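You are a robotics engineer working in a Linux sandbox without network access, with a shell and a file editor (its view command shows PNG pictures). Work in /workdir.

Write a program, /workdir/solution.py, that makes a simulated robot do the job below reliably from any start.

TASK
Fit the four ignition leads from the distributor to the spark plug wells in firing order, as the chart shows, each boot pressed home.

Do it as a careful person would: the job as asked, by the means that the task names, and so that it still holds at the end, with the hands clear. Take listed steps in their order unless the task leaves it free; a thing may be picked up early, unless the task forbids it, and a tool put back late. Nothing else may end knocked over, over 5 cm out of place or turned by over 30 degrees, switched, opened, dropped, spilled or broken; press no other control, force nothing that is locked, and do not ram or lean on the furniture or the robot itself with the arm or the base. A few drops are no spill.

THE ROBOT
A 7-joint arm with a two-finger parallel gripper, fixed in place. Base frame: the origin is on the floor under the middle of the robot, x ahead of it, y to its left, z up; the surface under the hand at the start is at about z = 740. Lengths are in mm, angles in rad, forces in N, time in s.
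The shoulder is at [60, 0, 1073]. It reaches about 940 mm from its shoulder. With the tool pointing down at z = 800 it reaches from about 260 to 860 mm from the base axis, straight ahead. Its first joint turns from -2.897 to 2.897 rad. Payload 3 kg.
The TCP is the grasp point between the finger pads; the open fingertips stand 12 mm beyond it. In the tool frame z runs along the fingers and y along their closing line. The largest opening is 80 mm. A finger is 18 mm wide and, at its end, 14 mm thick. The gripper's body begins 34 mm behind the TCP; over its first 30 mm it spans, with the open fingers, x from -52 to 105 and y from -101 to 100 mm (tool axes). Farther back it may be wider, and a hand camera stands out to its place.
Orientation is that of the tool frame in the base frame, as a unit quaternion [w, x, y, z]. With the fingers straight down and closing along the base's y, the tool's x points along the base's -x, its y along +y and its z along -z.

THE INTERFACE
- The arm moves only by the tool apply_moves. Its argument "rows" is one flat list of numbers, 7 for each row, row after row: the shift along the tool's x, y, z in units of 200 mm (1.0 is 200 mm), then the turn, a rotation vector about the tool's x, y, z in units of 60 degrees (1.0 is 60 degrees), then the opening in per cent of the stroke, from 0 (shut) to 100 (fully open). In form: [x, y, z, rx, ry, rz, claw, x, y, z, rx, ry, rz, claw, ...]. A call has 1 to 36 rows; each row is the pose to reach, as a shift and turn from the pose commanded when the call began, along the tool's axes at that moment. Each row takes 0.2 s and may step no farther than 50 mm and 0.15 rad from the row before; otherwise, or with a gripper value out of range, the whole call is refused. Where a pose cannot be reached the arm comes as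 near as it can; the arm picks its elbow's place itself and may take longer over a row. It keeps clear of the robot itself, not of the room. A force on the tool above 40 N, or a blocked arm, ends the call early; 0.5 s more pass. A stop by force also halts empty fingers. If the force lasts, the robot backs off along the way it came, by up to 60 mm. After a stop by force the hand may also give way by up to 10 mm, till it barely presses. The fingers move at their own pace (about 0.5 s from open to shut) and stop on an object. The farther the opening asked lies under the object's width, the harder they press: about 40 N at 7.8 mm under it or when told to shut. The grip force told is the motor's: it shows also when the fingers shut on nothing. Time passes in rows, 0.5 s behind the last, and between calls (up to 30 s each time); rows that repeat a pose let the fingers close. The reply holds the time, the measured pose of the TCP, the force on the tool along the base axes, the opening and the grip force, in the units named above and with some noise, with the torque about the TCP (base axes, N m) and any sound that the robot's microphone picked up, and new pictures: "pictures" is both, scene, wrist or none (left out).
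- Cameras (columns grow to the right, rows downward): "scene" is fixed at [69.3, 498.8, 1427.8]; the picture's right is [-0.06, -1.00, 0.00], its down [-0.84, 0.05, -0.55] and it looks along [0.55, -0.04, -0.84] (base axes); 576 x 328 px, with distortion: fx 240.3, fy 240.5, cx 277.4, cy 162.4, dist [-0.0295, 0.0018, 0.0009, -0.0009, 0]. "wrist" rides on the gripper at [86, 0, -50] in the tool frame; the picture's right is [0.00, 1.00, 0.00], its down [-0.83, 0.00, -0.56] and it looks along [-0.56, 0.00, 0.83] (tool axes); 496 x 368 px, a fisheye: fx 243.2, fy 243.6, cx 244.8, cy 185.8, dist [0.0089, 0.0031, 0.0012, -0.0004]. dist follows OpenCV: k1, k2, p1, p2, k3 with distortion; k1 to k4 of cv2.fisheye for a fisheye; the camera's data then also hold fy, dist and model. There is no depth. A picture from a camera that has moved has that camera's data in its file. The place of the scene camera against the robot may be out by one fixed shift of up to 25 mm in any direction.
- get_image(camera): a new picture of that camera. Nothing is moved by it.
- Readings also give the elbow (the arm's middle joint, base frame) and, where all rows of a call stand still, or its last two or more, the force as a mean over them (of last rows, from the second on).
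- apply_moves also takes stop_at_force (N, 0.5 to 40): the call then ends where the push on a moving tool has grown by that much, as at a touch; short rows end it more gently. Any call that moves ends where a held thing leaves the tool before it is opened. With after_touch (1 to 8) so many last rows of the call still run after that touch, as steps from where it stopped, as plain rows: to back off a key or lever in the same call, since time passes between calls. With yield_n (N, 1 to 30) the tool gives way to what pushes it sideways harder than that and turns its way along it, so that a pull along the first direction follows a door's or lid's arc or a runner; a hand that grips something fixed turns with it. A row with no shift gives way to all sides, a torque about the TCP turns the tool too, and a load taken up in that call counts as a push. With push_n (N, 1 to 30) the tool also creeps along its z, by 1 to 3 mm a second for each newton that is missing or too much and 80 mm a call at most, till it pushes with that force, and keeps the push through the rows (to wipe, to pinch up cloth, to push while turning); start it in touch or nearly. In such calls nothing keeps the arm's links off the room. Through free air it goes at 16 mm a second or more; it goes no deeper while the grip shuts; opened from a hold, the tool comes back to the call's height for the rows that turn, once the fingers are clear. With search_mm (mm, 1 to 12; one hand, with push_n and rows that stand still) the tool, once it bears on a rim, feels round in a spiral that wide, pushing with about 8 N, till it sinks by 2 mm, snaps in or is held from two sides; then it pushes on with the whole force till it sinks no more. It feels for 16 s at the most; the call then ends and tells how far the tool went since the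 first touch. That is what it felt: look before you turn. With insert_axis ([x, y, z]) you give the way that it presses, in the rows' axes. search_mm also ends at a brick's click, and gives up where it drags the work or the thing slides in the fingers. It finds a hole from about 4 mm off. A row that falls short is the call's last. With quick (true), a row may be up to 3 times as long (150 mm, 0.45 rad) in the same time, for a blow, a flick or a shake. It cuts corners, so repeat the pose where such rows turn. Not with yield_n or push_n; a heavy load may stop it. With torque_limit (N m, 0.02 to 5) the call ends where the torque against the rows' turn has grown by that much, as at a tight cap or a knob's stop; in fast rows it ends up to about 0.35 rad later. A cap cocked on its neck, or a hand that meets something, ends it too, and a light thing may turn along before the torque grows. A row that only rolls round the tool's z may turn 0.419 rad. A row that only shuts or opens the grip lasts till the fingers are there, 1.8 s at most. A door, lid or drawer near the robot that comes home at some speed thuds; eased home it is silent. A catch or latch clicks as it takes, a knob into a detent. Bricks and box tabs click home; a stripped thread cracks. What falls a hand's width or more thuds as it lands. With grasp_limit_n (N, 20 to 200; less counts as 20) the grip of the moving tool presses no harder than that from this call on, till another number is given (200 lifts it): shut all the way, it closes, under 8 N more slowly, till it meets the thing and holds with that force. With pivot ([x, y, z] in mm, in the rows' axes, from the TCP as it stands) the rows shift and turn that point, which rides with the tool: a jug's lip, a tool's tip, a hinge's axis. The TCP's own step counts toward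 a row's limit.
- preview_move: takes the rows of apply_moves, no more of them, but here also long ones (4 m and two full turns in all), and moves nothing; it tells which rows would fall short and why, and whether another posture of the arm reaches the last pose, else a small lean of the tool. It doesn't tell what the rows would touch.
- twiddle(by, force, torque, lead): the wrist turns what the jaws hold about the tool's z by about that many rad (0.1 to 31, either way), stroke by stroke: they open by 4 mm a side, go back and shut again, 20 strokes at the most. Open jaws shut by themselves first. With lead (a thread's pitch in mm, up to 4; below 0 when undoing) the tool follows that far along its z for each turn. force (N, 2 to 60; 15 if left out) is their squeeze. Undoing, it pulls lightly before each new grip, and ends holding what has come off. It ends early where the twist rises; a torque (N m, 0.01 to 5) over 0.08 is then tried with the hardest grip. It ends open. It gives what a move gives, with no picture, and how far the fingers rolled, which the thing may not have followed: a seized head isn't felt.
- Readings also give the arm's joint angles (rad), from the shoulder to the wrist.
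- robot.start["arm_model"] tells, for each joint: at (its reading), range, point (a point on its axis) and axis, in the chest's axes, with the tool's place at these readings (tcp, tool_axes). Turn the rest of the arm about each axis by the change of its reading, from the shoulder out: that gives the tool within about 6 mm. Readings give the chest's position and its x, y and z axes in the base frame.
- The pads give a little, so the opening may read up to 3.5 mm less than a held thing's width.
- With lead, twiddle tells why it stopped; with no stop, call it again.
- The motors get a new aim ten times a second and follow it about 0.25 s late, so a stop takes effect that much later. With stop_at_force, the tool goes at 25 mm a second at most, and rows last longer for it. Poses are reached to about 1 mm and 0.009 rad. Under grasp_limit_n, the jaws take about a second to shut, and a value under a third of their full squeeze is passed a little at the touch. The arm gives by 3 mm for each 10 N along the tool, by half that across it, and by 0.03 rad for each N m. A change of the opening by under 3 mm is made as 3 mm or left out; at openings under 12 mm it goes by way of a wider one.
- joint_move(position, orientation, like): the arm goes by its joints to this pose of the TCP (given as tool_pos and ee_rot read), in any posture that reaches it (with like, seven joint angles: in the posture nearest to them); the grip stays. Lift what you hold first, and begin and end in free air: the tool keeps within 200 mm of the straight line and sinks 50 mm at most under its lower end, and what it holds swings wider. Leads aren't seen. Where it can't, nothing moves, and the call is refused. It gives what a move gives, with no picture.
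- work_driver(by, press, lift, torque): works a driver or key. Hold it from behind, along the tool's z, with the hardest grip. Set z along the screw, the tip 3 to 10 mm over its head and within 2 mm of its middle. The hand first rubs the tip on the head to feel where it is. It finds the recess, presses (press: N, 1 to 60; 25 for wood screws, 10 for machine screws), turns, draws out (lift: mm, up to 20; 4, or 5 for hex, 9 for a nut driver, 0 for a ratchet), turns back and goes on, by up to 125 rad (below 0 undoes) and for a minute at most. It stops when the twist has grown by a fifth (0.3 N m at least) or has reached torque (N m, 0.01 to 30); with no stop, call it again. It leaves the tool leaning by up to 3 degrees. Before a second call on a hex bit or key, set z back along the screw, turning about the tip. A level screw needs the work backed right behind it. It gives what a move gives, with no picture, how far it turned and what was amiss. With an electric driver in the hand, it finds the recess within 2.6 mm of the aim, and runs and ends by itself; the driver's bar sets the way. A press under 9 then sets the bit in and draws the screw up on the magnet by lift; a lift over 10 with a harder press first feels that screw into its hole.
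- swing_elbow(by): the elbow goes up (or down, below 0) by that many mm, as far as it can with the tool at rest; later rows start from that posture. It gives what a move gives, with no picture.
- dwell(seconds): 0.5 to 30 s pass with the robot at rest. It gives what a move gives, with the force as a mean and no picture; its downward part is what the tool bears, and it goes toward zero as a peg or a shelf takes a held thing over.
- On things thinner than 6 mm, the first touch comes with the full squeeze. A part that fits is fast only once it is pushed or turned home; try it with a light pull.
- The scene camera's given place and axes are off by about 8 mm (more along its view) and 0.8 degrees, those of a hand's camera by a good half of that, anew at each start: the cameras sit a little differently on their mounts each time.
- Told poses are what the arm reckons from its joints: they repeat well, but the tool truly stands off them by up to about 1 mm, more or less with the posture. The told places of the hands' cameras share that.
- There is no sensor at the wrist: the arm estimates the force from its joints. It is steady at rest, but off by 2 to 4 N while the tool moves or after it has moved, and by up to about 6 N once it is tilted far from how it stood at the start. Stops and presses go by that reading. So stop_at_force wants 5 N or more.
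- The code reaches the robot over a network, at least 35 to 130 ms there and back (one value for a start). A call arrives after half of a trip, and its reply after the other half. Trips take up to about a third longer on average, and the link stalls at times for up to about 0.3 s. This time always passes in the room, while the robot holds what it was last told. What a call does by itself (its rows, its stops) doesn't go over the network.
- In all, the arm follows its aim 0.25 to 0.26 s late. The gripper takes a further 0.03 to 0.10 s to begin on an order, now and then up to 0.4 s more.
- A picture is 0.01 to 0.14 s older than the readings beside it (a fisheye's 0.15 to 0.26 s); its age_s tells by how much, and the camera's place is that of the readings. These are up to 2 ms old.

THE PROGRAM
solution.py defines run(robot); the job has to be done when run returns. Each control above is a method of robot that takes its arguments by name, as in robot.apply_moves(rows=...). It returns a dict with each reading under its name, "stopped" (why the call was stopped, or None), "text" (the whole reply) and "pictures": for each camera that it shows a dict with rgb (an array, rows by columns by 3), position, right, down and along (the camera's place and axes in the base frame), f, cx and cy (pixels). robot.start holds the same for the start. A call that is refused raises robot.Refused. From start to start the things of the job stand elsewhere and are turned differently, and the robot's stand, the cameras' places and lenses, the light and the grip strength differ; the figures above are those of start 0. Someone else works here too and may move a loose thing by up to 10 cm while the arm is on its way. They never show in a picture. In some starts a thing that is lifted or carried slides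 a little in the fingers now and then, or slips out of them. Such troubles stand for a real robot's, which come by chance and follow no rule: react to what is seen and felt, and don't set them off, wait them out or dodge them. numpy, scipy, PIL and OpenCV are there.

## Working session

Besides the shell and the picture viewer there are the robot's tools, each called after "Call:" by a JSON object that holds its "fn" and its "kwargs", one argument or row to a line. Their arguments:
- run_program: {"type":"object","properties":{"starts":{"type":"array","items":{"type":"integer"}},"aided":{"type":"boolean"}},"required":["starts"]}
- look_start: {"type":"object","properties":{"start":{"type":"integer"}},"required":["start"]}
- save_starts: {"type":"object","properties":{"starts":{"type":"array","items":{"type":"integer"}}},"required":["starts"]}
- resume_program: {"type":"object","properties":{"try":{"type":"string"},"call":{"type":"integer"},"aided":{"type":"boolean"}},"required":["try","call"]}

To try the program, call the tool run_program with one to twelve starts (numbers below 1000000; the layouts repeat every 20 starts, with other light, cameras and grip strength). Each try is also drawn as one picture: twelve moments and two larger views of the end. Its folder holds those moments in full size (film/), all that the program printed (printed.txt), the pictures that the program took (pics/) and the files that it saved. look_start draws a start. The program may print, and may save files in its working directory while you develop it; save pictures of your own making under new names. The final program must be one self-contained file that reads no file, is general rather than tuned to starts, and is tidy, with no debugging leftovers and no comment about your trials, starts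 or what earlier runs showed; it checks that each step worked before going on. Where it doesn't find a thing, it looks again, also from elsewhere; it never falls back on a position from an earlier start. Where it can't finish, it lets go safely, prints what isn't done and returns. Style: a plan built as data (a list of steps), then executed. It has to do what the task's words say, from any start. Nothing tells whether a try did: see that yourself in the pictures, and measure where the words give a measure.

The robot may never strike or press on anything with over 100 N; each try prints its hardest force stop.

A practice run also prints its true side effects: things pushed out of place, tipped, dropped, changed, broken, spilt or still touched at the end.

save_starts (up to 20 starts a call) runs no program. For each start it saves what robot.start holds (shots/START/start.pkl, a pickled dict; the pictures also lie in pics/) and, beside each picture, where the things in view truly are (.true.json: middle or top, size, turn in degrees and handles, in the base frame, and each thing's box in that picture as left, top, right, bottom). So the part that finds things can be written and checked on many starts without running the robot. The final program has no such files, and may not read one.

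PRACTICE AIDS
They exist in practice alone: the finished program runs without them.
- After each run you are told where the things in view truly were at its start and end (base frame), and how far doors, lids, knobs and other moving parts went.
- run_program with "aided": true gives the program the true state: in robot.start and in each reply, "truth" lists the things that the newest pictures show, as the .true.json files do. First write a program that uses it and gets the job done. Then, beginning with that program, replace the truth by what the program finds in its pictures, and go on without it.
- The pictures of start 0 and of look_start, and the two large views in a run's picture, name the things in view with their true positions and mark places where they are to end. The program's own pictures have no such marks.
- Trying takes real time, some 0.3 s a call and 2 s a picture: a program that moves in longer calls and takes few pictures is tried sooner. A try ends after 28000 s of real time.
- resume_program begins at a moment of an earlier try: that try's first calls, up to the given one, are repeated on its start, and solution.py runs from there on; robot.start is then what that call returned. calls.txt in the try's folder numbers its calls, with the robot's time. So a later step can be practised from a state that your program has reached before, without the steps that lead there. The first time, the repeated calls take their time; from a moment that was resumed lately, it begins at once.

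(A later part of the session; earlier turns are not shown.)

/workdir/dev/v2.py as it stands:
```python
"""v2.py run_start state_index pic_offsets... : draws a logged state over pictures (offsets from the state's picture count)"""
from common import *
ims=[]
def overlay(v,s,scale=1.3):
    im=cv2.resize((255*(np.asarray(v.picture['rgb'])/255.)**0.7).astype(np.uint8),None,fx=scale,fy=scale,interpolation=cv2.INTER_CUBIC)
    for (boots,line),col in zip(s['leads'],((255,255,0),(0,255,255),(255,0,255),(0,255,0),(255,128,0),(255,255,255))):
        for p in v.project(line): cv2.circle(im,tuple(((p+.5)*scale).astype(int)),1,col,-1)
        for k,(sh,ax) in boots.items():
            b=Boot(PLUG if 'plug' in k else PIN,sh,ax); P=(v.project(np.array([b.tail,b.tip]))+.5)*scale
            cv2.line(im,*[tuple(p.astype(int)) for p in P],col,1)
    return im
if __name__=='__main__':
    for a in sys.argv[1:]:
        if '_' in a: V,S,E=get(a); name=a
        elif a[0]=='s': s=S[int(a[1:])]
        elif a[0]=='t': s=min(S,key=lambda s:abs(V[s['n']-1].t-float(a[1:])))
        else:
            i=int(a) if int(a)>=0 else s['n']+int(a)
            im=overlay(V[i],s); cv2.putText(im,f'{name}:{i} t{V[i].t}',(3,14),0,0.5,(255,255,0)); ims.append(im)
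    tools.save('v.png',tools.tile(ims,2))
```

Call:
{"fn": "run_program", "kwargs": {
  "starts": [1,3,4,7,9,11,12,15],
  "aided": true
}}

```text
start 1: the program ran to its end; ended at 1162 s after 590 calls; force stops 2, the hardest at 62 N; side effects: none; picture: runs/017_start1/film.png
truly, at the start (base frame, mm): ignition lead middle [161.0, 797.0, 747.0]; spark plug boot middle [63.0, 737.0, 757.0], turned -49.0 degrees; distributor boot middle [94.0, 713.0, 749.0], turned -50.0 degrees; ignition lead middle [106.0, 744.0, 745.0]; spark plug boot middle [55.0, 642.0, 749.0], turned -14.0 degrees; distributor boot middle [100.0, 635.0, 748.0], turned -16.0 degrees; ignition lead middle [513.0, 353.0, 744.0]; spark plug boot middle [439.0, 262.0, 749.0], turned -21.0 degrees; distributor boot middle [484.0, 252.0, 748.0], turned -21.0 degrees; ignition lead middle [680.0, 330.0, 744.0]; spark plug boot middle [627.0, 228.0, 749.0], turned -16.0 degrees; distributor boot middle [673.0, 222.0, 748.0], turned -16.0 degrees
truly, at the end (base frame, mm): ignition lead middle [360.0, 555.0, 907.0]; spark plug boot middle [379.0, 477.0, 813.0], turned -77.0 degrees; distributor boot middle [405.0, 589.0, 846.0], turned 5.0 degrees; ignition lead middle [459.0, 514.0, 890.0]; spark plug boot middle [437.0, 419.0, 813.0], turned 60.0 degrees; distributor boot middle [434.0, 617.0, 846.0], turned 56.0 degrees; ignition lead middle [428.0, 556.0, 880.0]; spark plug boot middle [321.0, 535.0, 813.0], turned -39.0 degrees; distributor boot middle [461.0, 589.0, 846.0], turned 74.0 degrees; ignition lead middle [334.0, 592.0, 916.0]; spark plug boot middle [263.0, 593.0, 813.0], turned -32.0 degrees; distributor boot middle [434.0, 561.0, 846.0], turned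 25.0 degrees
seat the second lead's distributor boot: the boot is not home yet
seat the fourth lead's distributor boot: the arm was stopped: the force on the tool passed its limit at 62 N (the readings are from after the stop); the commanded pose is now the measured one
seat the fourth lead's distributor boot: the arm was stopped: the force on the tool passed its limit at 50 N (the readings are from after the stop); the commanded pose is now the measured one
seat the fourth lead's distributor boot: something is in the fingers' way
seat the fourth lead's distributor boot: the boot is not home yet
seat the fourth lead's distributor boot: the boot is not home yet
All four leads are fitted.

start 3: the program ran to its end; ended at 1233 s after 635 calls; force stops 5, the hardest at 68 N; side effects: ht lead d is still touched; picture: runs/017_start3/film.png
truly, at the start (base frame, mm): ignition lead middle [175.0, 762.0, 744.0]; spark plug boot middle [61.0, 740.0, 749.0], turned -67.0 degrees; distributor boot middle [85.0, 700.0, 748.0], turned -67.0 degrees; ignition lead middle [231.0, 611.0, 744.0]; spark plug boot middle [136.0, 572.0, 749.0], turned -76.0 degrees; distributor boot middle [154.0, 529.0, 748.0], turned -75.0 degrees; ignition lead middle [515.0, 307.0, 744.0]; spark plug boot middle [425.0, 231.0, 749.0], turned -19.0 degrees; distributor boot middle [470.0, 223.0, 748.0], turned -19.0 degrees; ignition lead middle [685.0, 236.0, 744.0]; spark plug boot middle [579.0, 191.0, 749.0], turned -55.0 degrees; distributor boot middle [611.0, 156.0, 748.0], turned -55.0 degrees; firing order chart middle [652.0, 660.0, 873.0], turned -57.0 degrees
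truly, at the end (base frame, mm): ignition lead middle [394.0, 523.0, 888.0]; spark plug boot middle [414.0, 441.0, 813.0], turned -64.0 degrees; distributor boot middle [441.0, 554.0, 846.0], turned 116.0 degrees; ignition lead middle [342.0, 558.0, 882.0]; spark plug boot middle [356.0, 499.0, 813.0], turned -37.0 degrees; distributor boot middle [354.0, 547.0, 831.0], turned -57.0 degrees; ignition lead middle [465.0, 487.0, 922.0]; spark plug boot middle [472.0, 383.0, 813.0], turned 120.0 degrees; distributor boot middle [469.0, 582.0, 846.0], turned 12.0 degrees; ignition lead middle [394.0, 555.0, 922.0]; spark plug boot middle [299.0, 558.0, 815.0], turned -34.0 degrees; distributor boot middle [468.0, 525.0, 846.0], turned 67.0 degrees; firing order chart middle [652.0, 660.0, 873.0], turned -57.0 degrees
seat the first lead's distributor boot: the boot found no way in
seat the fourth lead's distributor boot: the boot is not home yet
seat the fourth lead's distributor boot: the boot is not home yet
seat the fourth lead's distributor boot: the fingers did not close on the distributor boot alone
seat the fourth lead's distributor boot: the fingers did not close on the distributor boot alone
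seat the fourth lead's distributor boot: the arm was stopped: the force on the tool passed its limit at 54 N (the readings are from after the stop); the commanded pose is now the measured one
seat the fourth lead's distributor boot: the arm was stopped: the force on the tool passed its limit at 55 N (the readings are from after the stop); the commanded pose is now the measured one
seat the fourth lead's distributor boot: the arm was stopped: the force on the tool passed its limit at 48 N (the readings are from after the stop); the commanded pose is now the measured one
seat the fourth lead's distributor boot: the arm was stopped: the force on the tool passed its limit at 68 N (the readings are from after the stop); the commanded pose is now the measured one
seat the fourth lead's distributor boot: the arm was stopped: the force on the tool passed its limit at 47 N (the readings are from after the stop); the commanded pose is now the measured one
Not done: seat the fourth lead's distributor boot; check all boots; stand clear

start 4: the program ran to its end; ended at 2985 s after 1590 calls; force stops 1, the hardest at 56 N; side effects: none; picture: runs/017_start4/film.png
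truly, at the start (base frame, mm): ignition lead middle [185.0, 728.0, 744.0]; spark plug boot middle [86.0, 668.0, 749.0], turned -48.0 degrees; distributor boot middle [122.0, 639.0, 748.0], turned -48.0 degrees; ignition lead middle [300.0, 634.0, 744.0]; spark plug boot middle [192.0, 620.0, 749.0], turned -82.0 degrees; distributor boot middle [205.0, 575.0, 748.0], turned -82.0 degrees; ignition lead middle [665.0, 289.0, 744.0]; spark plug boot middle [563.0, 236.0, 749.0], turned -51.0 degrees; distributor boot middle [597.0, 204.0, 748.0], turned -51.0 degrees; ignition lead middle [784.0, 253.0, 744.0]; spark plug boot middle [708.0, 166.0, 749.0], turned -30.0 degrees; distributor boot middle [751.0, 149.0, 748.0], turned -30.0 degrees
truly, at the end (base frame, mm): ignition lead middle [456.0, 525.0, 862.0]; spark plug boot middle [485.0, 441.0, 813.0], turned -51.0 degrees; distributor boot middle [511.0, 554.0, 847.0], turned -39.0 degrees; ignition lead middle [465.0, 582.0, 884.0]; spark plug boot middle [369.0, 557.0, 813.0], turned -74.0 degrees; distributor boot middle [540.0, 525.0, 846.0], turned -91.0 degrees; ignition lead middle [496.0, 516.0, 916.0]; spark plug boot middle [427.0, 499.0, 813.0], turned 144.0 degrees; distributor boot middle [565.0, 580.0, 830.0], turned 43.0 degrees; ignition lead middle [519.0, 463.0, 903.0]; spark plug boot middle [543.0, 383.0, 813.0], turned 160.0 degrees; distributor boot middle [539.0, 582.0, 846.0], turned -1.0 degrees; firing order chart middle [586.0, 754.0, 873.0], turned -39.0 degrees
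seat the first lead's distributor boot: the arm was stopped: stopped in row 4: the force on the tool passed its limit at 56 N (the readings are from after the stop); the commanded pose is now the measured one
seat the first lead's distributor boot: the boot is not home yet
seat the first lead's distributor boot: the boot is not home yet
seat the first lead's distributor boot: the boot is not home yet
seat the second lead's distributor boot: the boot is not home yet
seat the second lead's distributor boot: the boot is not home yet
seat the third lead's distributor boot: the fingers did not close on the distributor boot alone
seat the third lead's distributor boot: the boot is not home yet
seat the third lead's distributor boot: the boot is not home yet
seat the third lead's distributor boot: the fingers did not close on the distributor boot alone
seat the fourth lead's plug boot: something is in the fingers' way
seat the fourth lead's plug boot: something is in the fingers' way
seat the fourth lead's plug boot: something is in the fingers' way
seat the fourth lead's plug boot: something is in the fingers' way
seat the fourth lead's plug boot: something is in the fingers' way
seat the fourth lead's plug boot: something is in the fingers' way
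seat the fourth lead's plug boot: something is in the fingers' way
seat the fourth lead's plug boot: something is in the fingers' way
seat the fourth lead's distributor boot: the boot is not home yet
seat the fourth lead's distributor boot: the boot is not home yet
seat the fourth lead's distributor boot: the boot is not home yet
seat the fourth lead's distributor boot: the boot is not home yet
seat the fourth lead's distributor boot: something is in the fingers' way
seat the fourth lead's distributor boot: something is in the fingers' way
seat the fourth lead's distributor boot: the boot is not home yet
seat the fourth lead's distributor boot: the boot is not home yet
seat the fourth lead's distributor boot: the boot is not home yet
Not done: seat the fourth lead's distributor boot; check all boots; stand clear

start 7: the program ran to its end; ended at 1045 s after 574 calls; force stops 1, the hardest at 41 N; side effects: none; picture: runs/017_start7/film.png
truly, at the start (base frame, mm): ignition lead middle [176.0, 742.0, 744.0]; spark plug boot middle [87.0, 668.0, 749.0], turned -39.0 degrees; distributor boot middle [127.0, 644.0, 748.0], turned -39.0 degrees; ignition lead middle [209.0, 456.0, 790.0]; spark plug boot middle [119.0, 433.0, 750.0], turned -56.0 degrees; distributor boot middle [150.0, 398.0, 748.0], turned -58.0 degrees; ignition lead middle [484.0, 199.0, 744.0]; spark plug boot middle [400.0, 116.0, 749.0], turned -20.0 degrees; distributor boot middle [445.0, 107.0, 748.0], turned -20.0 degrees; ignition lead middle [677.0, 119.0, 744.0]; spark plug boot middle [567.0, 84.0, 749.0], turned -61.0 degrees; distributor boot middle [595.0, 47.0, 748.0], turned -61.0 degrees
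truly, at the end (base frame, mm): ignition lead middle [176.0, 742.0, 744.0]; spark plug boot middle [87.0, 668.0, 749.0], turned -39.0 degrees; distributor boot middle [127.0, 644.0, 748.0], turned -39.0 degrees; ignition lead middle [294.0, 416.0, 849.0]; spark plug boot middle [263.0, 451.0, 813.0], turned 34.0 degrees; distributor boot middle [207.0, 406.0, 797.0], turned 28.0 degrees; ignition lead middle [484.0, 199.0, 744.0]; spark plug boot middle [400.0, 116.0, 749.0], turned -20.0 degrees; distributor boot middle [445.0, 107.0, 748.0], turned -20.0 degrees; ignition lead middle [656.0, 95.0, 744.0]; spark plug boot middle [550.0, 103.0, 750.0], turned -78.0 degrees; distributor boot middle [545.0, 78.0, 748.0], turned -93.0 degrees; firing order chart middle [503.0, 631.0, 873.0], turned -39.0 degrees
seat the first lead's distributor boot: the boot is not home yet
seat the first lead's distributor boot: the boot is not home yet
seat the first lead's distributor boot: the arm has no way to do it
seat the first lead's distributor boot: the boot is not home yet
seat the first lead's distributor boot: something is in the fingers' way
seat the first lead's distributor boot: the arm has no way to do it
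seat the first lead's distributor boot: the boot is not home yet
seat the first lead's distributor boot: the boot is not home yet
seat the first lead's distributor boot: the boot is not home yet
Not done: seat the first lead's distributor boot; seat the second lead's plug boot; seat the second lead's distributor boot; seat the third lead's plug boot; seat the third lead's distributor boot; seat the fourth lead's plug boot; seat the fourth lead's distributor boot; check all boots; stand clear

start 9: the program ran to its end; ended at 2368 s after 1246 calls; force stops 0; side effects: none; picture: runs/017_start9/film.png
truly, at the start (base frame, mm): ignition lead middle [688.0, -27.0, 744.0]; spark plug boot middle [636.0, 76.0, 749.0], turned -142.0 degrees; distributor boot middle [604.0, 43.0, 748.0], turned -142.0 degrees; ignition lead middle [555.0, -109.0, 744.0]; spark plug boot middle [492.0, -27.0, 749.0], turned -149.0 degrees; distributor boot middle [456.0, -57.0, 748.0], turned -148.0 degrees; ignition lead middle [324.0, -474.0, 744.0]; spark plug boot middle [230.0, -403.0, 749.0], turned -101.0 degrees; distributor boot middle [227.0, -449.0, 748.0], turned -101.0 degrees; ignition lead middle [210.0, -561.0, 744.0]; spark plug boot middle [104.0, -516.0, 749.0], turned -102.0 degrees; distributor boot middle [101.0, -562.0, 748.0], turned -102.0 degrees
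truly, at the end (base frame, mm): ignition lead middle [438.0, -344.0, 895.0]; spark plug boot middle [406.0, -308.0, 813.0], turned -134.0 degrees; distributor boot middle [518.0, -335.0, 846.0], turned 59.0 degrees; ignition lead middle [476.0, -364.0, 889.0]; spark plug boot middle [348.0, -366.0, 813.0], turned -144.0 degrees; distributor boot middle [547.0, -363.0, 846.0], turned 52.0 degrees; ignition lead middle [515.0, -271.0, 931.0]; spark plug boot middle [522.0, -193.0, 813.0], turned -179.0 degrees; distributor boot middle [490.0, -362.0, 846.0], turned -83.0 degrees
seat the third lead's distributor boot: the boot is not home yet
seat the third lead's distributor boot: the boot is not home yet
seat the third lead's distributor boot: something is in the fingers' way
seat the third lead's distributor boot: something is in the fingers' way
seat the third lead's distributor boot: something is in the fingers' way
seat the third lead's distributor boot: something is in the fingers' way
seat the third lead's distributor boot: the boot is not home yet
seat the third lead's distributor boot: the boot is not home yet
check all boots: the boot is not home yet
check all boots: a boot had come loose
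check all boots: the boot is not home yet
check all boots: no loose lead is in sight
check all boots: no loose lead is in sight
check all boots: no loose lead is in sight
check all boots: something is in the fingers' way
check all boots: something is in the fingers' way
check all boots: no lead can be taken
Not done: check all boots; stand clear

start 11: the program ran to its end; ended at 1614 s after 870 calls; force stops 1, the hardest at 61 N; side effects: none; picture: runs/017_start11/film.png
truly, at the start (base frame, mm): ignition lead middle [159.0, 812.0, 744.0]; spark plug boot middle [44.0, 811.0, 749.0], turned -78.0 degrees; distributor boot middle [60.0, 767.0, 748.0], turned -78.0 degrees; ignition lead middle [254.0, 749.0, 744.0]; spark plug boot middle [161.0, 680.0, 749.0], turned -42.0 degrees; distributor boot middle [200.0, 654.0, 748.0], turned -42.0 degrees; ignition lead middle [684.0, 447.0, 744.0]; spark plug boot middle [591.0, 380.0, 749.0], turned -43.0 degrees; distributor boot middle [626.0, 356.0, 748.0], turned -46.0 degrees; ignition lead middle [648.0, 321.0, 744.0]; spark plug boot middle [551.0, 258.0, 749.0], turned -47.0 degrees; distributor boot middle [588.0, 230.0, 748.0], turned -45.0 degrees
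truly, at the end (base frame, mm): ignition lead middle [159.0, 812.0, 744.0]; spark plug boot middle [44.0, 811.0, 749.0], turned -78.0 degrees; distributor boot middle [60.0, 767.0, 748.0], turned -78.0 degrees; ignition lead middle [383.0, 591.0, 888.0]; spark plug boot middle [415.0, 512.0, 813.0], turned -55.0 degrees; distributor boot middle [441.0, 625.0, 846.0], turned 19.0 degrees; ignition lead middle [456.0, 479.0, 926.0]; spark plug boot middle [472.0, 454.0, 813.0], turned 75.0 degrees; distributor boot middle [459.0, 503.0, 832.0], turned 84.0 degrees; ignition lead middle [394.0, 594.0, 895.0]; spark plug boot middle [298.0, 628.0, 813.0], turned -74.0 degrees; distributor boot middle [469.0, 596.0, 846.0], turned -47.0 degrees; firing order chart middle [628.0, 780.0, 873.0], turned -48.0 degrees
seat the first lead's distributor boot: the arm found no way
seat the second lead's distributor boot: the boot is not home yet
seat the second lead's distributor boot: the boot is not home yet
seat the second lead's distributor boot: the arm was stopped: stopped in row 4: the force on the tool passed its limit at 61 N (the readings are from after the stop); the commanded pose is now the measured one
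seat the third lead's distributor boot: something is in the fingers' way
seat the third lead's distributor boot: something is in the fingers' way
seat the third lead's distributor boot: the boot is not home yet
seat the third lead's distributor boot: the boot is not home yet
seat the third lead's distributor boot: the boot is not home yet
seat the third lead's distributor boot: the boot is not home yet
seat the third lead's distributor boot: something is in the fingers' way
seat the third lead's distributor boot: the boot is not home yet
seat the third lead's distributor boot: the boot is not home yet
Not done: seat the third lead's distributor boot; seat the fourth lead's plug boot; seat the fourth lead's distributor boot; check all boots; stand clear

start 12: the program ran to its end; ended at 2071 s after 1083 calls; force stops 3, the hardest at 66 N; side effects: none; picture: runs/017_start12/film.png
truly, at the start (base frame, mm): ignition lead middle [183.0, 780.0, 744.0]; spark plug boot middle [91.0, 710.0, 749.0], turned -42.0 degrees; distributor boot middle [130.0, 684.0, 748.0], turned -41.0 degrees; ignition lead middle [222.0, 712.0, 744.0]; spark plug boot middle [154.0, 618.0, 749.0], turned -24.0 degrees; distributor boot middle [199.0, 606.0, 748.0], turned -24.0 degrees; ignition lead middle [760.0, 364.0, 749.0]; spark plug boot middle [645.0, 353.0, 750.0], turned -74.0 degrees; distributor boot middle [664.0, 314.0, 749.0], turned -75.0 degrees; ignition lead middle [779.0, 355.0, 744.0]; spark plug boot middle [716.0, 253.0, 749.0], turned -21.0 degrees; distributor boot middle [784.0, 246.0, 748.0], turned -12.0 degrees
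truly, at the end (base frame, mm): ignition lead middle [502.0, 513.0, 926.0]; spark plug boot middle [508.0, 419.0, 813.0], turned 60.0 degrees; distributor boot middle [504.0, 617.0, 846.0], turned 16.0 degrees; ignition lead middle [426.0, 619.0, 864.0]; spark plug boot middle [334.0, 593.0, 813.0], turned -56.0 degrees; distributor boot middle [504.0, 561.0, 846.0], turned 16.0 degrees; ignition lead middle [421.0, 540.0, 889.0]; spark plug boot middle [450.0, 477.0, 813.0], turned -45.0 degrees; distributor boot middle [475.0, 589.0, 846.0], turned 33.0 degrees; ignition lead middle [453.0, 635.0, 852.0]; spark plug boot middle [371.0, 558.0, 821.0], turned 120.0 degrees; distributor boot middle [361.0, 595.0, 820.0], turned 123.0 degrees
seat the second lead's distributor boot: the boot is not home yet
seat the second lead's distributor boot: the boot is not home yet
seat the second lead's distributor boot: the arm was stopped: stopped in row 4: the force on the tool passed its limit at 54 N (the readings are from after the stop); the commanded pose is now the measured one
seat the third lead's distributor boot: the arm was stopped: stopped in row 3: the force on the tool passed its limit at 66 N (the readings are from after the stop); the commanded pose is now the measured one
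seat the fourth lead's distributor boot: the fingers did not close on the plug boot alone
seat the fourth lead's distributor boot: the fingers did not close on the plug boot alone
seat the fourth lead's distributor boot: the fingers did not close on the plug boot alone
seat the fourth lead's distributor boot: the fingers did not close on the plug boot alone
seat the fourth lead's distributor boot: the boot is not home yet
seat the fourth lead's distributor boot: the boot is not home yet
seat the fourth lead's distributor boot: the boot is not home yet
seat the fourth lead's distributor boot: no lead comes to lie well
seat the fourth lead's distributor boot: the boot is not home yet
Not done: seat the fourth lead's distributor boot; check all boots; stand clear

start 15: the program ran to its end; ended at 737 s after 373 calls; force stops 0; side effects: none; picture: runs/017_start15/film.png
truly, at the start (base frame, mm): ignition lead middle [228.0, 745.0, 744.0]; spark plug boot middle [153.0, 658.0, 749.0], turned -29.0 degrees; distributor boot middle [196.0, 641.0, 748.0], turned -30.0 degrees; ignition lead middle [194.0, 562.0, 744.0]; spark plug boot middle [94.0, 506.0, 749.0], turned -49.0 degrees; distributor boot middle [129.0, 475.0, 748.0], turned -49.0 degrees; ignition lead middle [615.0, 174.0, 744.0]; spark plug boot middle [500.0, 165.0, 749.0], turned -74.0 degrees; distributor boot middle [519.0, 123.0, 748.0], turned -74.0 degrees; ignition lead middle [716.0, 172.0, 747.0]; spark plug boot middle [601.0, 160.0, 750.0], turned -74.0 degrees; distributor boot middle [621.0, 119.0, 748.0], turned -73.0 degrees
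truly, at the end (base frame, mm): ignition lead middle [457.0, 404.0, 906.0]; spark plug boot middle [414.0, 371.0, 813.0], turned -71.0 degrees; distributor boot middle [441.0, 483.0, 846.0], turned 156.0 degrees; ignition lead middle [372.0, 496.0, 918.0]; spark plug boot middle [298.0, 486.0, 813.0], turned -27.0 degrees; distributor boot middle [468.0, 455.0, 846.0], turned 22.0 degrees; ignition lead middle [419.0, 447.0, 932.0]; spark plug boot middle [356.0, 429.0, 813.0], turned -21.0 degrees; distributor boot middle [497.0, 483.0, 846.0], turned 108.0 degrees; ignition lead middle [468.0, 405.0, 925.0]; spark plug boot middle [472.0, 313.0, 813.0], turned 142.0 degrees; distributor boot middle [469.0, 511.0, 846.0], turned 45.0 degrees
All four leads are fitted.
```

```bash
cd /workdir; python dev/s.py 017 1 3 4 7 9 11 12 15
```

```text
== 1 All four leads are fitted. 
1P@31 c6a40 c9a40 d5 p-0 | 1D@122 f c18a50 d1 p0 
2P@186 c29a-70 c1a-70 d3 p6 p-1 | 2D@271 f c53a30 helderr7 d2 p9 p8 p7 p6 p-4 prev prev prev !boot is not home yet | 2D.1@382 c13a-30 p2 
3P@432 c34a-70 c10a-70 helderr4 d6 p-0 | 3D@526 f c30a30 helderr4 d4 p0 prev 
4P@611 c39a90 c5a90 c9a45 c18a45 d1 p1 | 4D@754 f freeerr3 c134a40 F62 !arm was stopped: force on tool passed its limit  | 4D.1@810 F50 !arm was stopped: force on tool passed its limit  | 4D.2@812 f c117a30 !something is in fingers' way | 4D.3@857 f f f c6a-75 POP c21a-75 !boot is not home yet | 4D.4@974 c12a-70 ready0.59 c9a-70 d1 p-1 !boot is not home yet | 4D.5@1053 f c87a30 d1 p0 | check @1139 | stand @1158
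== 3 Not done: seat the fourth lead's distributor boot; check all boots; stand clear 
1P@31 c6a40 c8a40 d1 p-1 | 1D@116 f c10a50 helderr7 d22 !boot found no way in | 1D.1@245 f c9a40 helderr3 d5 p-0 
2P@328 c15a-70 c5a-70 helderr4 d12 p8 p7 p-1 | 2D@448 f c37a30 helderr5 d4 p1 p-9 prev prev 
3P@547 c39a90 c5a90 refu c4a45 c4a45 d3 p-0 | 3D@702 f c24a-50 d1 p0 prev prev 
4P@786 c39a90 c15a90 c12a-70 c10a-70 helderr3 d8 p-1 | 4D@946 f c3a40 POP c17a40 !boot is not home yet | 4D.1@1034 c6a45 c20a45 c6a45 d3 p-0 !boot is not home yet | 4D.2@1125 f freeerr4 c88a-60 !fingers did not close on distributor boot alone | 4D.3@1175 f freeerr12 c41a-30 !fingers did not close on distributor boot alone | 4D.4@1223 F54 !arm was stopped: force on tool passed its limit  | 4D.5@1225 F55 !arm was stopped: force on tool passed its limit  | 4D.6@1227 F48 !arm was stopped: force on tool passed its limit  | 4D.7@1229 F68 !arm was stopped: force on tool passed its limit  | 4D.8@1231 F47 !arm was stopped: force on tool passed its limit 
== 4 Not done: seat the fourth lead's distributor boot; check all boots; stand clear 
1P@36 c9a45 c4a46 d1 p-1 | 1D@118 f f freeerr4 c20a60 F56 !arm was stopped: stopped in row 4: force on tool | 1D.1@190 f c8a40 p1 p-2 p-1 p-3 p-2 !boot is not home yet | 1D.2@304 f c9a-75 p3 p0 p3 p0 p2 !boot is not home yet | 1D.3@411 f c5a40 p3 p0 p-2 p-2 p-1 !boot is not home yet | 1D.4@534 f c6a-40 d3 p1 prev prev 
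2P@618 c19a-70 ready0.59 c8a-70 d1 p-1 | 2D@692 f c5a40 POP c34a39 !boot is not home yet | 2D.1@779 c5a45 c3a45 d1 p0 !boot is not home yet | 2D.2@866 f c86a50 d5 p5 p5 p3 p4 prev prev 
3P@982 c25a-70 c13a-70 d4 p-0 prev prev | 3D@1079 f c60a30 !fingers did not close on distributor boot alone | 3D.1@1135 f f f freeerr6 c2a40 POP c32a40 !boot is not home yet | 3D.2@1249 c37a-80 c18a-80 d2 p0 !boot is not home yet | 3D.3@1335 f f c126a30 !fingers did not close on distributor boot alone | 3D.4@1406 f c35a-30 d1 p0 prev 
4P@1491 c82a-125 !something is in fingers' way | 4P.1@1542 c84a-110 !something is in fingers' way | 4P.2@1595 c83a-110 !something is in fingers' way | 4P.3@1648 c81a-125 !something is in fingers' way | 4P.4@1696 c80a-125 !something is in fingers' way | 4P.5@1748 c79a-110 !something is in fingers' way | 4P.6@1808 c75a110 !something is in fingers' way | 4P.7@1852 c73a110 !something is in fingers' way | 4P.8@1910 c40a110 c9a110 c6a40 c11a40 d1 p-0 | 4D@2054 f f f c4a50 POP c24a49 !boot is not home yet | 4D.1@2182 c4a40 c7a40 d1 p0 !boot is not home yet | 4D.2@2265 f f f c7a50 POP c24a50 !boot is not home yet | 4D.3@2390 THUD c54a90 ready0.37 c21a90 c17a-70 c10a-70 d3 p0 !boot is not home yet | 4D.4@2576 f c139a-30 !something is in fingers' way | 4D.5@2628 f freeerr3 c79a-30 !something is in fingers' way | 4D.6@2673 f f f c8a50 POP c27a50 !boot is not home yet | 4D.7@2796 c5a45 c13a45 d1 p-0 !boot is not home yet | 4D.8@2875 f c97a-40 helderr4 d6 p8 p6 prev prev !boot is not home yet
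== 7 Not done: seat the first lead's distributor boot; seat the second lead's plug bo 
1P@29 c39a90 c10a90 c8a40 c18a40 d3 p5 p2 | 1D@197 f f f c2a40 POP c23a40 !boot is not home yet | 1D.1@313 studyerr4 c11a40 c7a41 helderr5 d6 p6 p0 !boot is not home yet | 1D.2@408 f f freeerr20 c2a-40 POP !arm has no way to do it THUD | 1D.3@484 c17a-70 c8a-70 d1 p2 !boot is not home yet | 1D.4@572 f c97a30 !something is in fingers' way | 1D.5@618 f f f c2a-40 POP !arm has no way to do it THUD | 1D.6@696 c12a-70 c6a-70 d4 p22 p20 !boot is not home yet | 1D.7@798 c89a-80 c12a-80 d1 p16 p15 p14 p10 p8 !boot is not home yet | 1D.8@962 f c5a-50 F41 p6 p6 p7 !boot is not home yet
== 9 Not done: check all boots; stand clear 
1P@33 c4a45 c2a45 d1 p-1 | 1D@118 f f c3a50 d1 p-0 
2P@209 c4a40 c7a40 d3 p8 p-1 | 2D@303 f f c10a40 d1 p-1 
3P@409 c28a-80 c18a-80 d1 p-1 | 3D@496 f f f c2a50 POP c13a50 !boot is not home yet | 3D.1@612 c4a45 c5a45 c4a45 d1 p-1 !boot is not home yet | 3D.2@712 f f freeerr4 c78a-30 !something is in fingers' way prev prev prev | 3D.3@789 f f c182a-30 !something is in fingers' way | 3D.4@864 f f f c148a-30 !something is in fingers' way | 3D.5@940 f freeerr5 c84a-50 !something is in fingers' way | 3D.6@985 f f freeerr3 c2a50 POP c13a50 !boot is not home yet | 3D.7@1081 c4a45 c6a45 d1 p7 p-2 !boot is not home yet | 3D.8@1172 f freeerr3 c143a-75 d1 p2 
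4P@1272 c39a90 c5a90 c4a40 c4a40 d1 p-1 | 4D@1438 f c59a40 POP helderr4 d4 p-0 | check @1536 f f f f f f c10a60 POP c17a60 !boot is not home yet | check .1@1708 c4a40 c4a40 d1 p-2 !a boot had come loose | check .2@1812 f f f f freeerr6 c29a50 POP helderr7 d2 p1 p1 p5 p3 !boot is not home yet | check .3@2001 !no loose lead is in sight | check .4@2062 THUD !no loose lead is in sight | check .5@2108 !no loose lead is in sight | check .6@2172 c42a-110 !something is in fingers' way | check .7@2253 c42a-110 !something is in fingers' way | check .8@2333 !no lead can be taken
== 11 Not done: seat the third lead's distributor boot; seat the fourth lead's plug bo 
1P@34 c4a40 c0a40 d3 p0 | 1D@124 f c3a50 refu refu refu refu !arm found no way | 1D.1@169 f c9a60 d2 p-1 
2P@234 c47a-140 c33a-140 c4a40 c2a40 d3 p-0 | 2D@393 f f c5a40 refu refu POP c21a40 !boot is not home yet | 2D.1@493 c4a40 c2a40 d2 p-0 !boot is not home yet | 2D.2@580 refu refu f c89a50 d7 p3 p5 p6 p8 p8 F61 !arm was stopped: stopped in row 4: force on tool | 2D.3@701 c44a-60 p2 prev 
3P@759 c50a90 c10a90 c5a45 c5a45 d1 p0 | 3D@894 f c94a30 !something is in fingers' way | 3D.1@947 f c102a40 !something is in fingers' way | 3D.2@994 f f f c2a40 POP c17a40 !boot is not home yet | 3D.3@1121 c5a45 c5a45 d1 p0 !boot is not home yet | 3D.4@1195 f f f c2a50 POP c11a50 !boot is not home yet | 3D.5@1308 c5a45 c6a45 d4 p-0 !boot is not home yet | 3D.6@1388 f c51a-40 !something is in fingers' way | 3D.7@1430 f f f c2a40 POP c14a40 !boot is not home yet | 3D.8@1532 c5a40 c5a40 d3 p-0 !boot is not home yet
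== 12 Not done: seat the fourth lead's distributor boot; check all boots; stand clear 
1P@33 c12a-70 c2a-70 d1 p-1 | 1D@108 f c2a50 d2 p0 prev 
2P@176 c16a-70 c6a-70 d3 p1 | 2D@258 f c2a50 POP c23a50 !boot is not home yet | 2D.1@339 c4a40 c2a40 d1 p2 !boot is not home yet | 2D.2@423 f c85a50 d3 p5 p5 p5 p5 p5 prev F54 !arm was stopped: stopped in row 4: force on tool | 2D.3@543 c5a-40 p8 p6 F43 p6 
3P@610 c18a-70 ready0.58 c13a-70 d3 p-0 | 3D@702 f c46a40 helderr4 d8 p4 p-4 prev prev prev F66 !arm was stopped: stopped in row 3: force on tool | 3D.1@810 
4P@832 c39a90 c11a90 c4a45 c16a45 d1 p1 | 4D@969 f f f c22a40 !fingers did not close on plug boot alone | 4D.1@1075 f f f c28a50 !fingers did not close on plug boot alone | 4D.2@1166 f c27a50 !fingers did not close on plug boot alone | 4D.3@1219 f c3a50 !fingers did not close on plug boot alone | 4D.4@1282 f f f c27a40 POP c25a40 !boot is not home yet | 4D.5@1421 c4a40 c10a40 d1 p1 !boot is not home yet | 4D.6@1506 f f f c2a50 POP c27a50 THUD !boot is not home yet | 4D.7@1651 c39a-90 c8a-90 c39a90 c9a90 c40a-110 c7a-110 !no lead comes to lie well | 4D.8@1839 c39a90 c15a90 c40a70 c12a70 c29a45 c9a46 d4 p16 p12 !boot is not home yet
== 15 All four leads are fitted. 
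1P@32 c6a40 c4a40 d4 p-0 | 1D@121 f c2a50 d1 p0 
2P@185 c15a-70 c4a-70 d3 p-0 | 2D@260 f c11a40 d1 p1 prev 
3P@345 c27a45 c3a45 d2 p8 p3 p-2 | 3D@440 f f c48a40 helderr4 d9 p-1 
4P@551 c4a40 c20a40 d3 p-0 | 4D@632 f c45a40 d1 p1 | check @714 | stand @732
```

```bash
cd /workdir/dev; python v2.py 017_9 t560 -4 -8 017_11 t930 -1 -2
```

```text
(no output)
```

View /workdir/tmp/v.png

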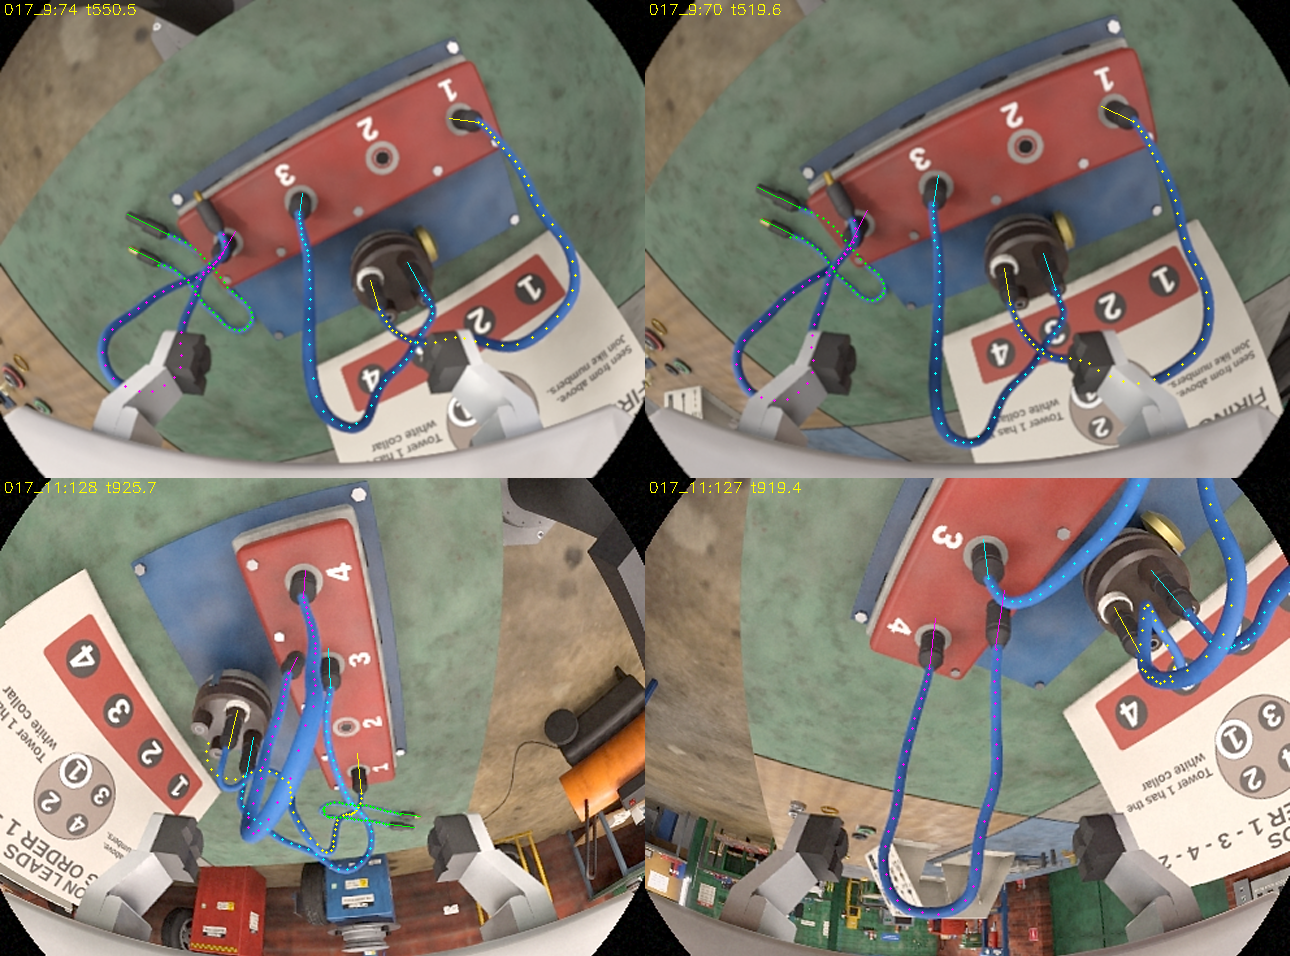

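```bash
cd /workdir && wc -l src/*.py && cat src/a_head.py src/i_job.py
```

```text
    98 src/a_head.py
   127 src/b_view.py
   179 src/c_engine.py
   345 src/d_leads.py
   132 src/e_room.py
   203 src/f_arm.py
   376 src/g_plan.py
    58 src/g_touch.py
   157 src/h1_hand.py
   174 src/h2_scout.py
   172 src/i_job.py
  2021 total
"""Fit four ignition leads between the distributor and the spark plug wells.

Lengths are in mm and angles in rad, in the robot's base frame unless a name says otherwise.
The engine frame has its origin on the valve cover midway between the wells; u runs from
well 1 to well 4 and v toward the distributor.
"""
from collections import Counter
from collections.abc import Callable
from contextlib import suppress
from dataclasses import dataclass, field
from functools import cache, cached_property, partial
from itertools import permutations, product

import cv2
import numpy as np
from scipy import ndimage
from scipy.optimize import least_squares
from scipy.spatial import cKDTree
from scipy.spatial.transform import Rotation

DEG = np.pi / 180
UP = np.array([0.0, 0.0, 1.0])

TABLE_Z = 740.0
COVER_HEIGHT = 70.0
WELLS = np.array([[u, 0.0, 0.0] for u in (-123, -41, 41, 123)])
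TOWERS = np.array([[20, 98, 26.4], [-20, 98, 26.4], [-20, 138, 26.4], [20, 138, 26.4]])  # clockwise
CHART_LEAN = 28 * DEG
CHART_TOWERS = np.array([[26, 148], [-26, 148], [-26, 200], [26, 200]])  # across and up its face, clockwise


class Trouble(Exception):
    """A step did not work."""


# ---------------------------------------------------------------- geometry

def unit(v):
    v = np.asarray(v, float)
    return v / np.maximum(np.linalg.norm(v, axis=-1, keepdims=True), 1e-12)


def norm(v):
    return np.linalg.norm(v, axis=-1)


def wrap(angle):
    return (angle + np.pi) % (2 * np.pi) - np.pi


def level(azimuth):
    """The level unit vector with this azimuth."""
    return np.stack([np.cos(azimuth), np.sin(azimuth), np.zeros_like(azimuth)], -1)


def azimuth_of(v):
    return np.arctan2(v[..., 1], v[..., 0])


def turn(rotvec):
    return Rotation.from_rotvec(rotvec).as_matrix()


def rotvec_of(matrix):
    return Rotation.from_matrix(matrix).as_rotvec()


def swing(a, b):
    """The rotation vector of the shortest turn that takes direction a to direction b."""
    axis = np.cross(a, b)
    return unit(axis) * np.arctan2(norm(axis), np.sum(a * b, -1))[..., None]


def across(axis):
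    """Two unit vectors at right angles to this axis and to each other."""
    first = unit(np.cross(axis, np.where(np.abs(axis[..., 2:]) < 0.9, UP, [1.0, 0, 0])))
    return first, np.cross(axis, first)


def lean(heading, tilt):
    """Tool axes with the fingers tilted from straight down toward the heading, the camera behind."""
    z = np.sin(tilt) * level(heading) - np.cos(tilt) * UP
    x = -np.cos(tilt) * level(heading) - np.sin(tilt) * UP
    return np.stack([x, np.cross(z, x), z], -1)


def lattice(*ticks):
    """All combinations of these coordinates, one in each row."""
    return np.stack(np.meshgrid(*ticks, indexing="ij"), -1).reshape(-1, len(ticks)).astype(float)


def span(low, high, step):
    return np.linspace(low, high, int(round((high - low) / step)) + 1)


def ramp(x, zero, one):
    return np.clip((x - zero) / (one - zero), 0, 1)



# ---------------------------------------------------------------- the job

ATTEMPTS = 9


class Job:
    def __init__(self, robot):
        self.arm, self.room = Arm(robot), Room()
        self.hand = Hand(self.arm, self.room)
        self.scout, self.planner = Scout(self.hand), self.hand.planner
        self.put_down = None  # how to be rid of what is held, should its step fail

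    def fetch(self, seat):
        """Lift a loose lead by its plug boot in a hold for this well; one that lies badly is laid out first."""
        room, hand, planner = self.room, self.hand, self.planner
        holds = cache(partial(planner.well_holds, seat))
        self.put_down = hand.lay_down
        for _ in range(3):
            views = self.scout.survey_table()
            choices = [(lead, move) for lead in room.loose for move in planner.liftings(lead, holds(lead.side))[:1]]
            note("  choices", [(round(move.cost), round(room.burial(lead))) for lead, move in choices])  # DEV
            if not choices:
                raise Trouble("no lead can be taken")
            lead, move = min(choices, key=lambda choice: choice[1].cost + room.burial(choice[0]))
            self.scout.study(lead, move.path[1][0], views)
            move = hand.take(planner.liftings(lead, holds(lead.side)), loose=True)
            room.loose.remove(lead)
            hand.carry(move.path[2:])
            if move.held in holds(lead.side):
                return lead
            self.arm.photo("scene"); note_hang(self.arm)  # DEV
            hand.lay_down()
        raise Trouble("no lead comes to lie well")

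    def bring_lead(self, number):
        """Put a loose lead's plug boot into its well, with the other boot standing on the cover beside it."""
        hand, seat = self.hand, self.room.seats[number, PLUG]
        side = self.fetch(seat).side
        for guess in (side, -side):
            move = hand.begin(self.planner.deliveries(seat, [hand.held], guess, self.arm.pose[0]))
            high = [pose for pose in move.path if pose[0][2] > move.path[0][0][2] - 1]
            hand.carry(high)
            miss = self.scout.landing_miss(move.landing)
            if norm(miss) < 75:
                break
        (top, axes), hover = high[-1], move.path[-2]
        hand.carry([(top - miss, axes), (at_height(top - miss, hover[0][2]), axes), hover])
        hand.find_mouth(seat)
        self.room.fitted[number] = Lead({PIN: Boot(PIN, move.landing + PIN.tip_length * UP, -UP)}, None)
        self.finish(number, PLUG, move)

    def move_free_end(self, number, kind):
        """Take the free boot of a lead whose other boot is seated, and put it into its seat."""
        hand, lead, seat = self.hand, self.room.fitted[number], self.room.seats[number, kind]
        boot, anchor = lead.boots.get(kind), lead.boots[other_kind(kind)]
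        moves = self.planner.transfers(lead, boot, seat, anchor) if boot and lead.grasps[kind] < 4 else []
        if not moves or moves[0].cost > (200 if boot.tip[2] > self.room.engine.origin[2] - 5 else 80):
            return self.take_out(number, anchor)
        lead.grasps[kind] += 1
        move = hand.take(moves)
        self.put_down = partial(hand.put_back, move)
        hand.carry(move.path[2:-1])
        self.arm.photo("scene")  # DEV
        hand.find_mouth(seat)
        self.finish(number, kind, move)

    def take_out(self, number, anchor):
        """Pull a lead whose free end can't be got at out of its seat, and lay it out on the table anew."""
        hand = self.hand
        self.put_down = None
        place, axes = hand.take(self.planner.pickups(self.room.fitted[number], anchor, standing_holds(anchor.kind))).path[1]
        self.arm.travel([(place + (anchor.kind.tip_length + 5) * UP, axes)], step=3)
        del self.room.fitted[number]
        self.put_down = hand.lay_down
        hand.lay_down()

    def press_again(self, number):
        """Press those boots of a lead that stand in their seats but are not home."""
        room, lead = self.room, self.room.fitted[number]
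        for kind, boot in lead.boots.items():
            if room.is_entered(number, kind) and not room.is_home(number, kind):
                lead.grasps[kind] += 1
                self.finish(number, kind, self.hand.take(self.planner.pressings(lead, boot, room.seats[number, kind])))

    def finish(self, number, kind, move):
        """Press the held boot, which has entered its seat, home and let it go."""
        lead, seat = self.room.fitted[number], self.room.seats[number, kind]
        self.put_down = None
        if not self.room.is_entered(number, kind):
            lead.line = arch(seat, lead.boots[other_kind(kind)])
        lead.boots[kind] = seat.raised(HOME_WITHIN)
        if self.hand.press_home(seat, move.held):
            lead.boots[kind] = seat
        self.hand.let_go()

    def seat_boot(self, number, kind):
        """See to it that one boot of the lead with this place in the firing order is home."""
        room = self.room
        if number in room.fitted:
            self.scout.watch_leads()
        if number not in room.fitted:
            self.bring_lead(number)
        elif room.is_entered(number, kind) or not room.is_home(number, other_kind(kind)):
            self.press_again(number)
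        else:
            self.move_free_end(number, kind)
        if not room.is_home(number, kind):
            raise Trouble("the boot is not home yet")

    def check_boots(self):
        self.scout.watch_leads()
        for key in self.room.seats:
            if not self.room.is_home(*key):
                self.seat_boot(*key)
                raise Trouble("a boot had come loose")

    def stand_clear(self):
        kinematics = self.arm.kinematics
        bearing = azimuth_of(self.room.engine.origin - kinematics.shoulder)
        pose = at_height(kinematics.shoulder + 380 * level(bearing), self.room.table + HIGH + 60), lean(bearing, 0)
        self.hand.reach(pose, kinematics.postures(*stacked([[pose]]))[0][0])

    def recover(self):
        """Put down what is held and get the fingers clear."""
        with suppress(Trouble, self.arm.robot.Refused):
            if self.arm.holding and self.put_down:
                self.put_down()
        with suppress(Trouble, self.arm.robot.Refused):
            if self.hand.engaged:
                self.hand.let_go()

    def attempt(self, step):
        """Carry out a step, again and a little differently where it goes wrong; True if it worked."""
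        for count in range(ATTEMPTS):
            self.hand.repeating = count > 0
            TAG[0] = step.goal; note("STEP", step.goal, count, self.arm.reading["t"])  # DEV
            try:
                step.action(*step.arguments)
                return True
            except (Trouble, self.arm.robot.Refused) as trouble:
                print(f"{step.goal}: {trouble}")
                note("  TROUBLE", trouble); self.arm.photo(); self.arm.photo("scene")  # DEV
                self.recover()
        return False


@dataclass
class Step:
    goal: str
    action: Callable
    arguments: tuple = ()


def make_plan(job):
    plan = [Step("find the engine", job.scout.find_engine),
            Step("measure the wells and towers", job.scout.measure_engine),
            Step("read the chart", job.scout.read_wiring)]
    for number, ordinal in enumerate(("first", "second", "third", "fourth")):
        plan += [Step(f"seat the {ordinal} lead's {kind.name}", job.seat_boot, (number, kind)) for kind in (PLUG, PIN)]
    return plan + [Step("check all boots", job.check_boots), Step("stand clear", job.stand_clear)]


def run(robot):
    job = Job(robot)
    plan = make_plan(job)
    for index, step in enumerate(plan):
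        if not job.attempt(step):
            print("Not done:", "; ".join(left.goal for left in plan[index:]))
            return
    print("All four leads are fitted.")
```

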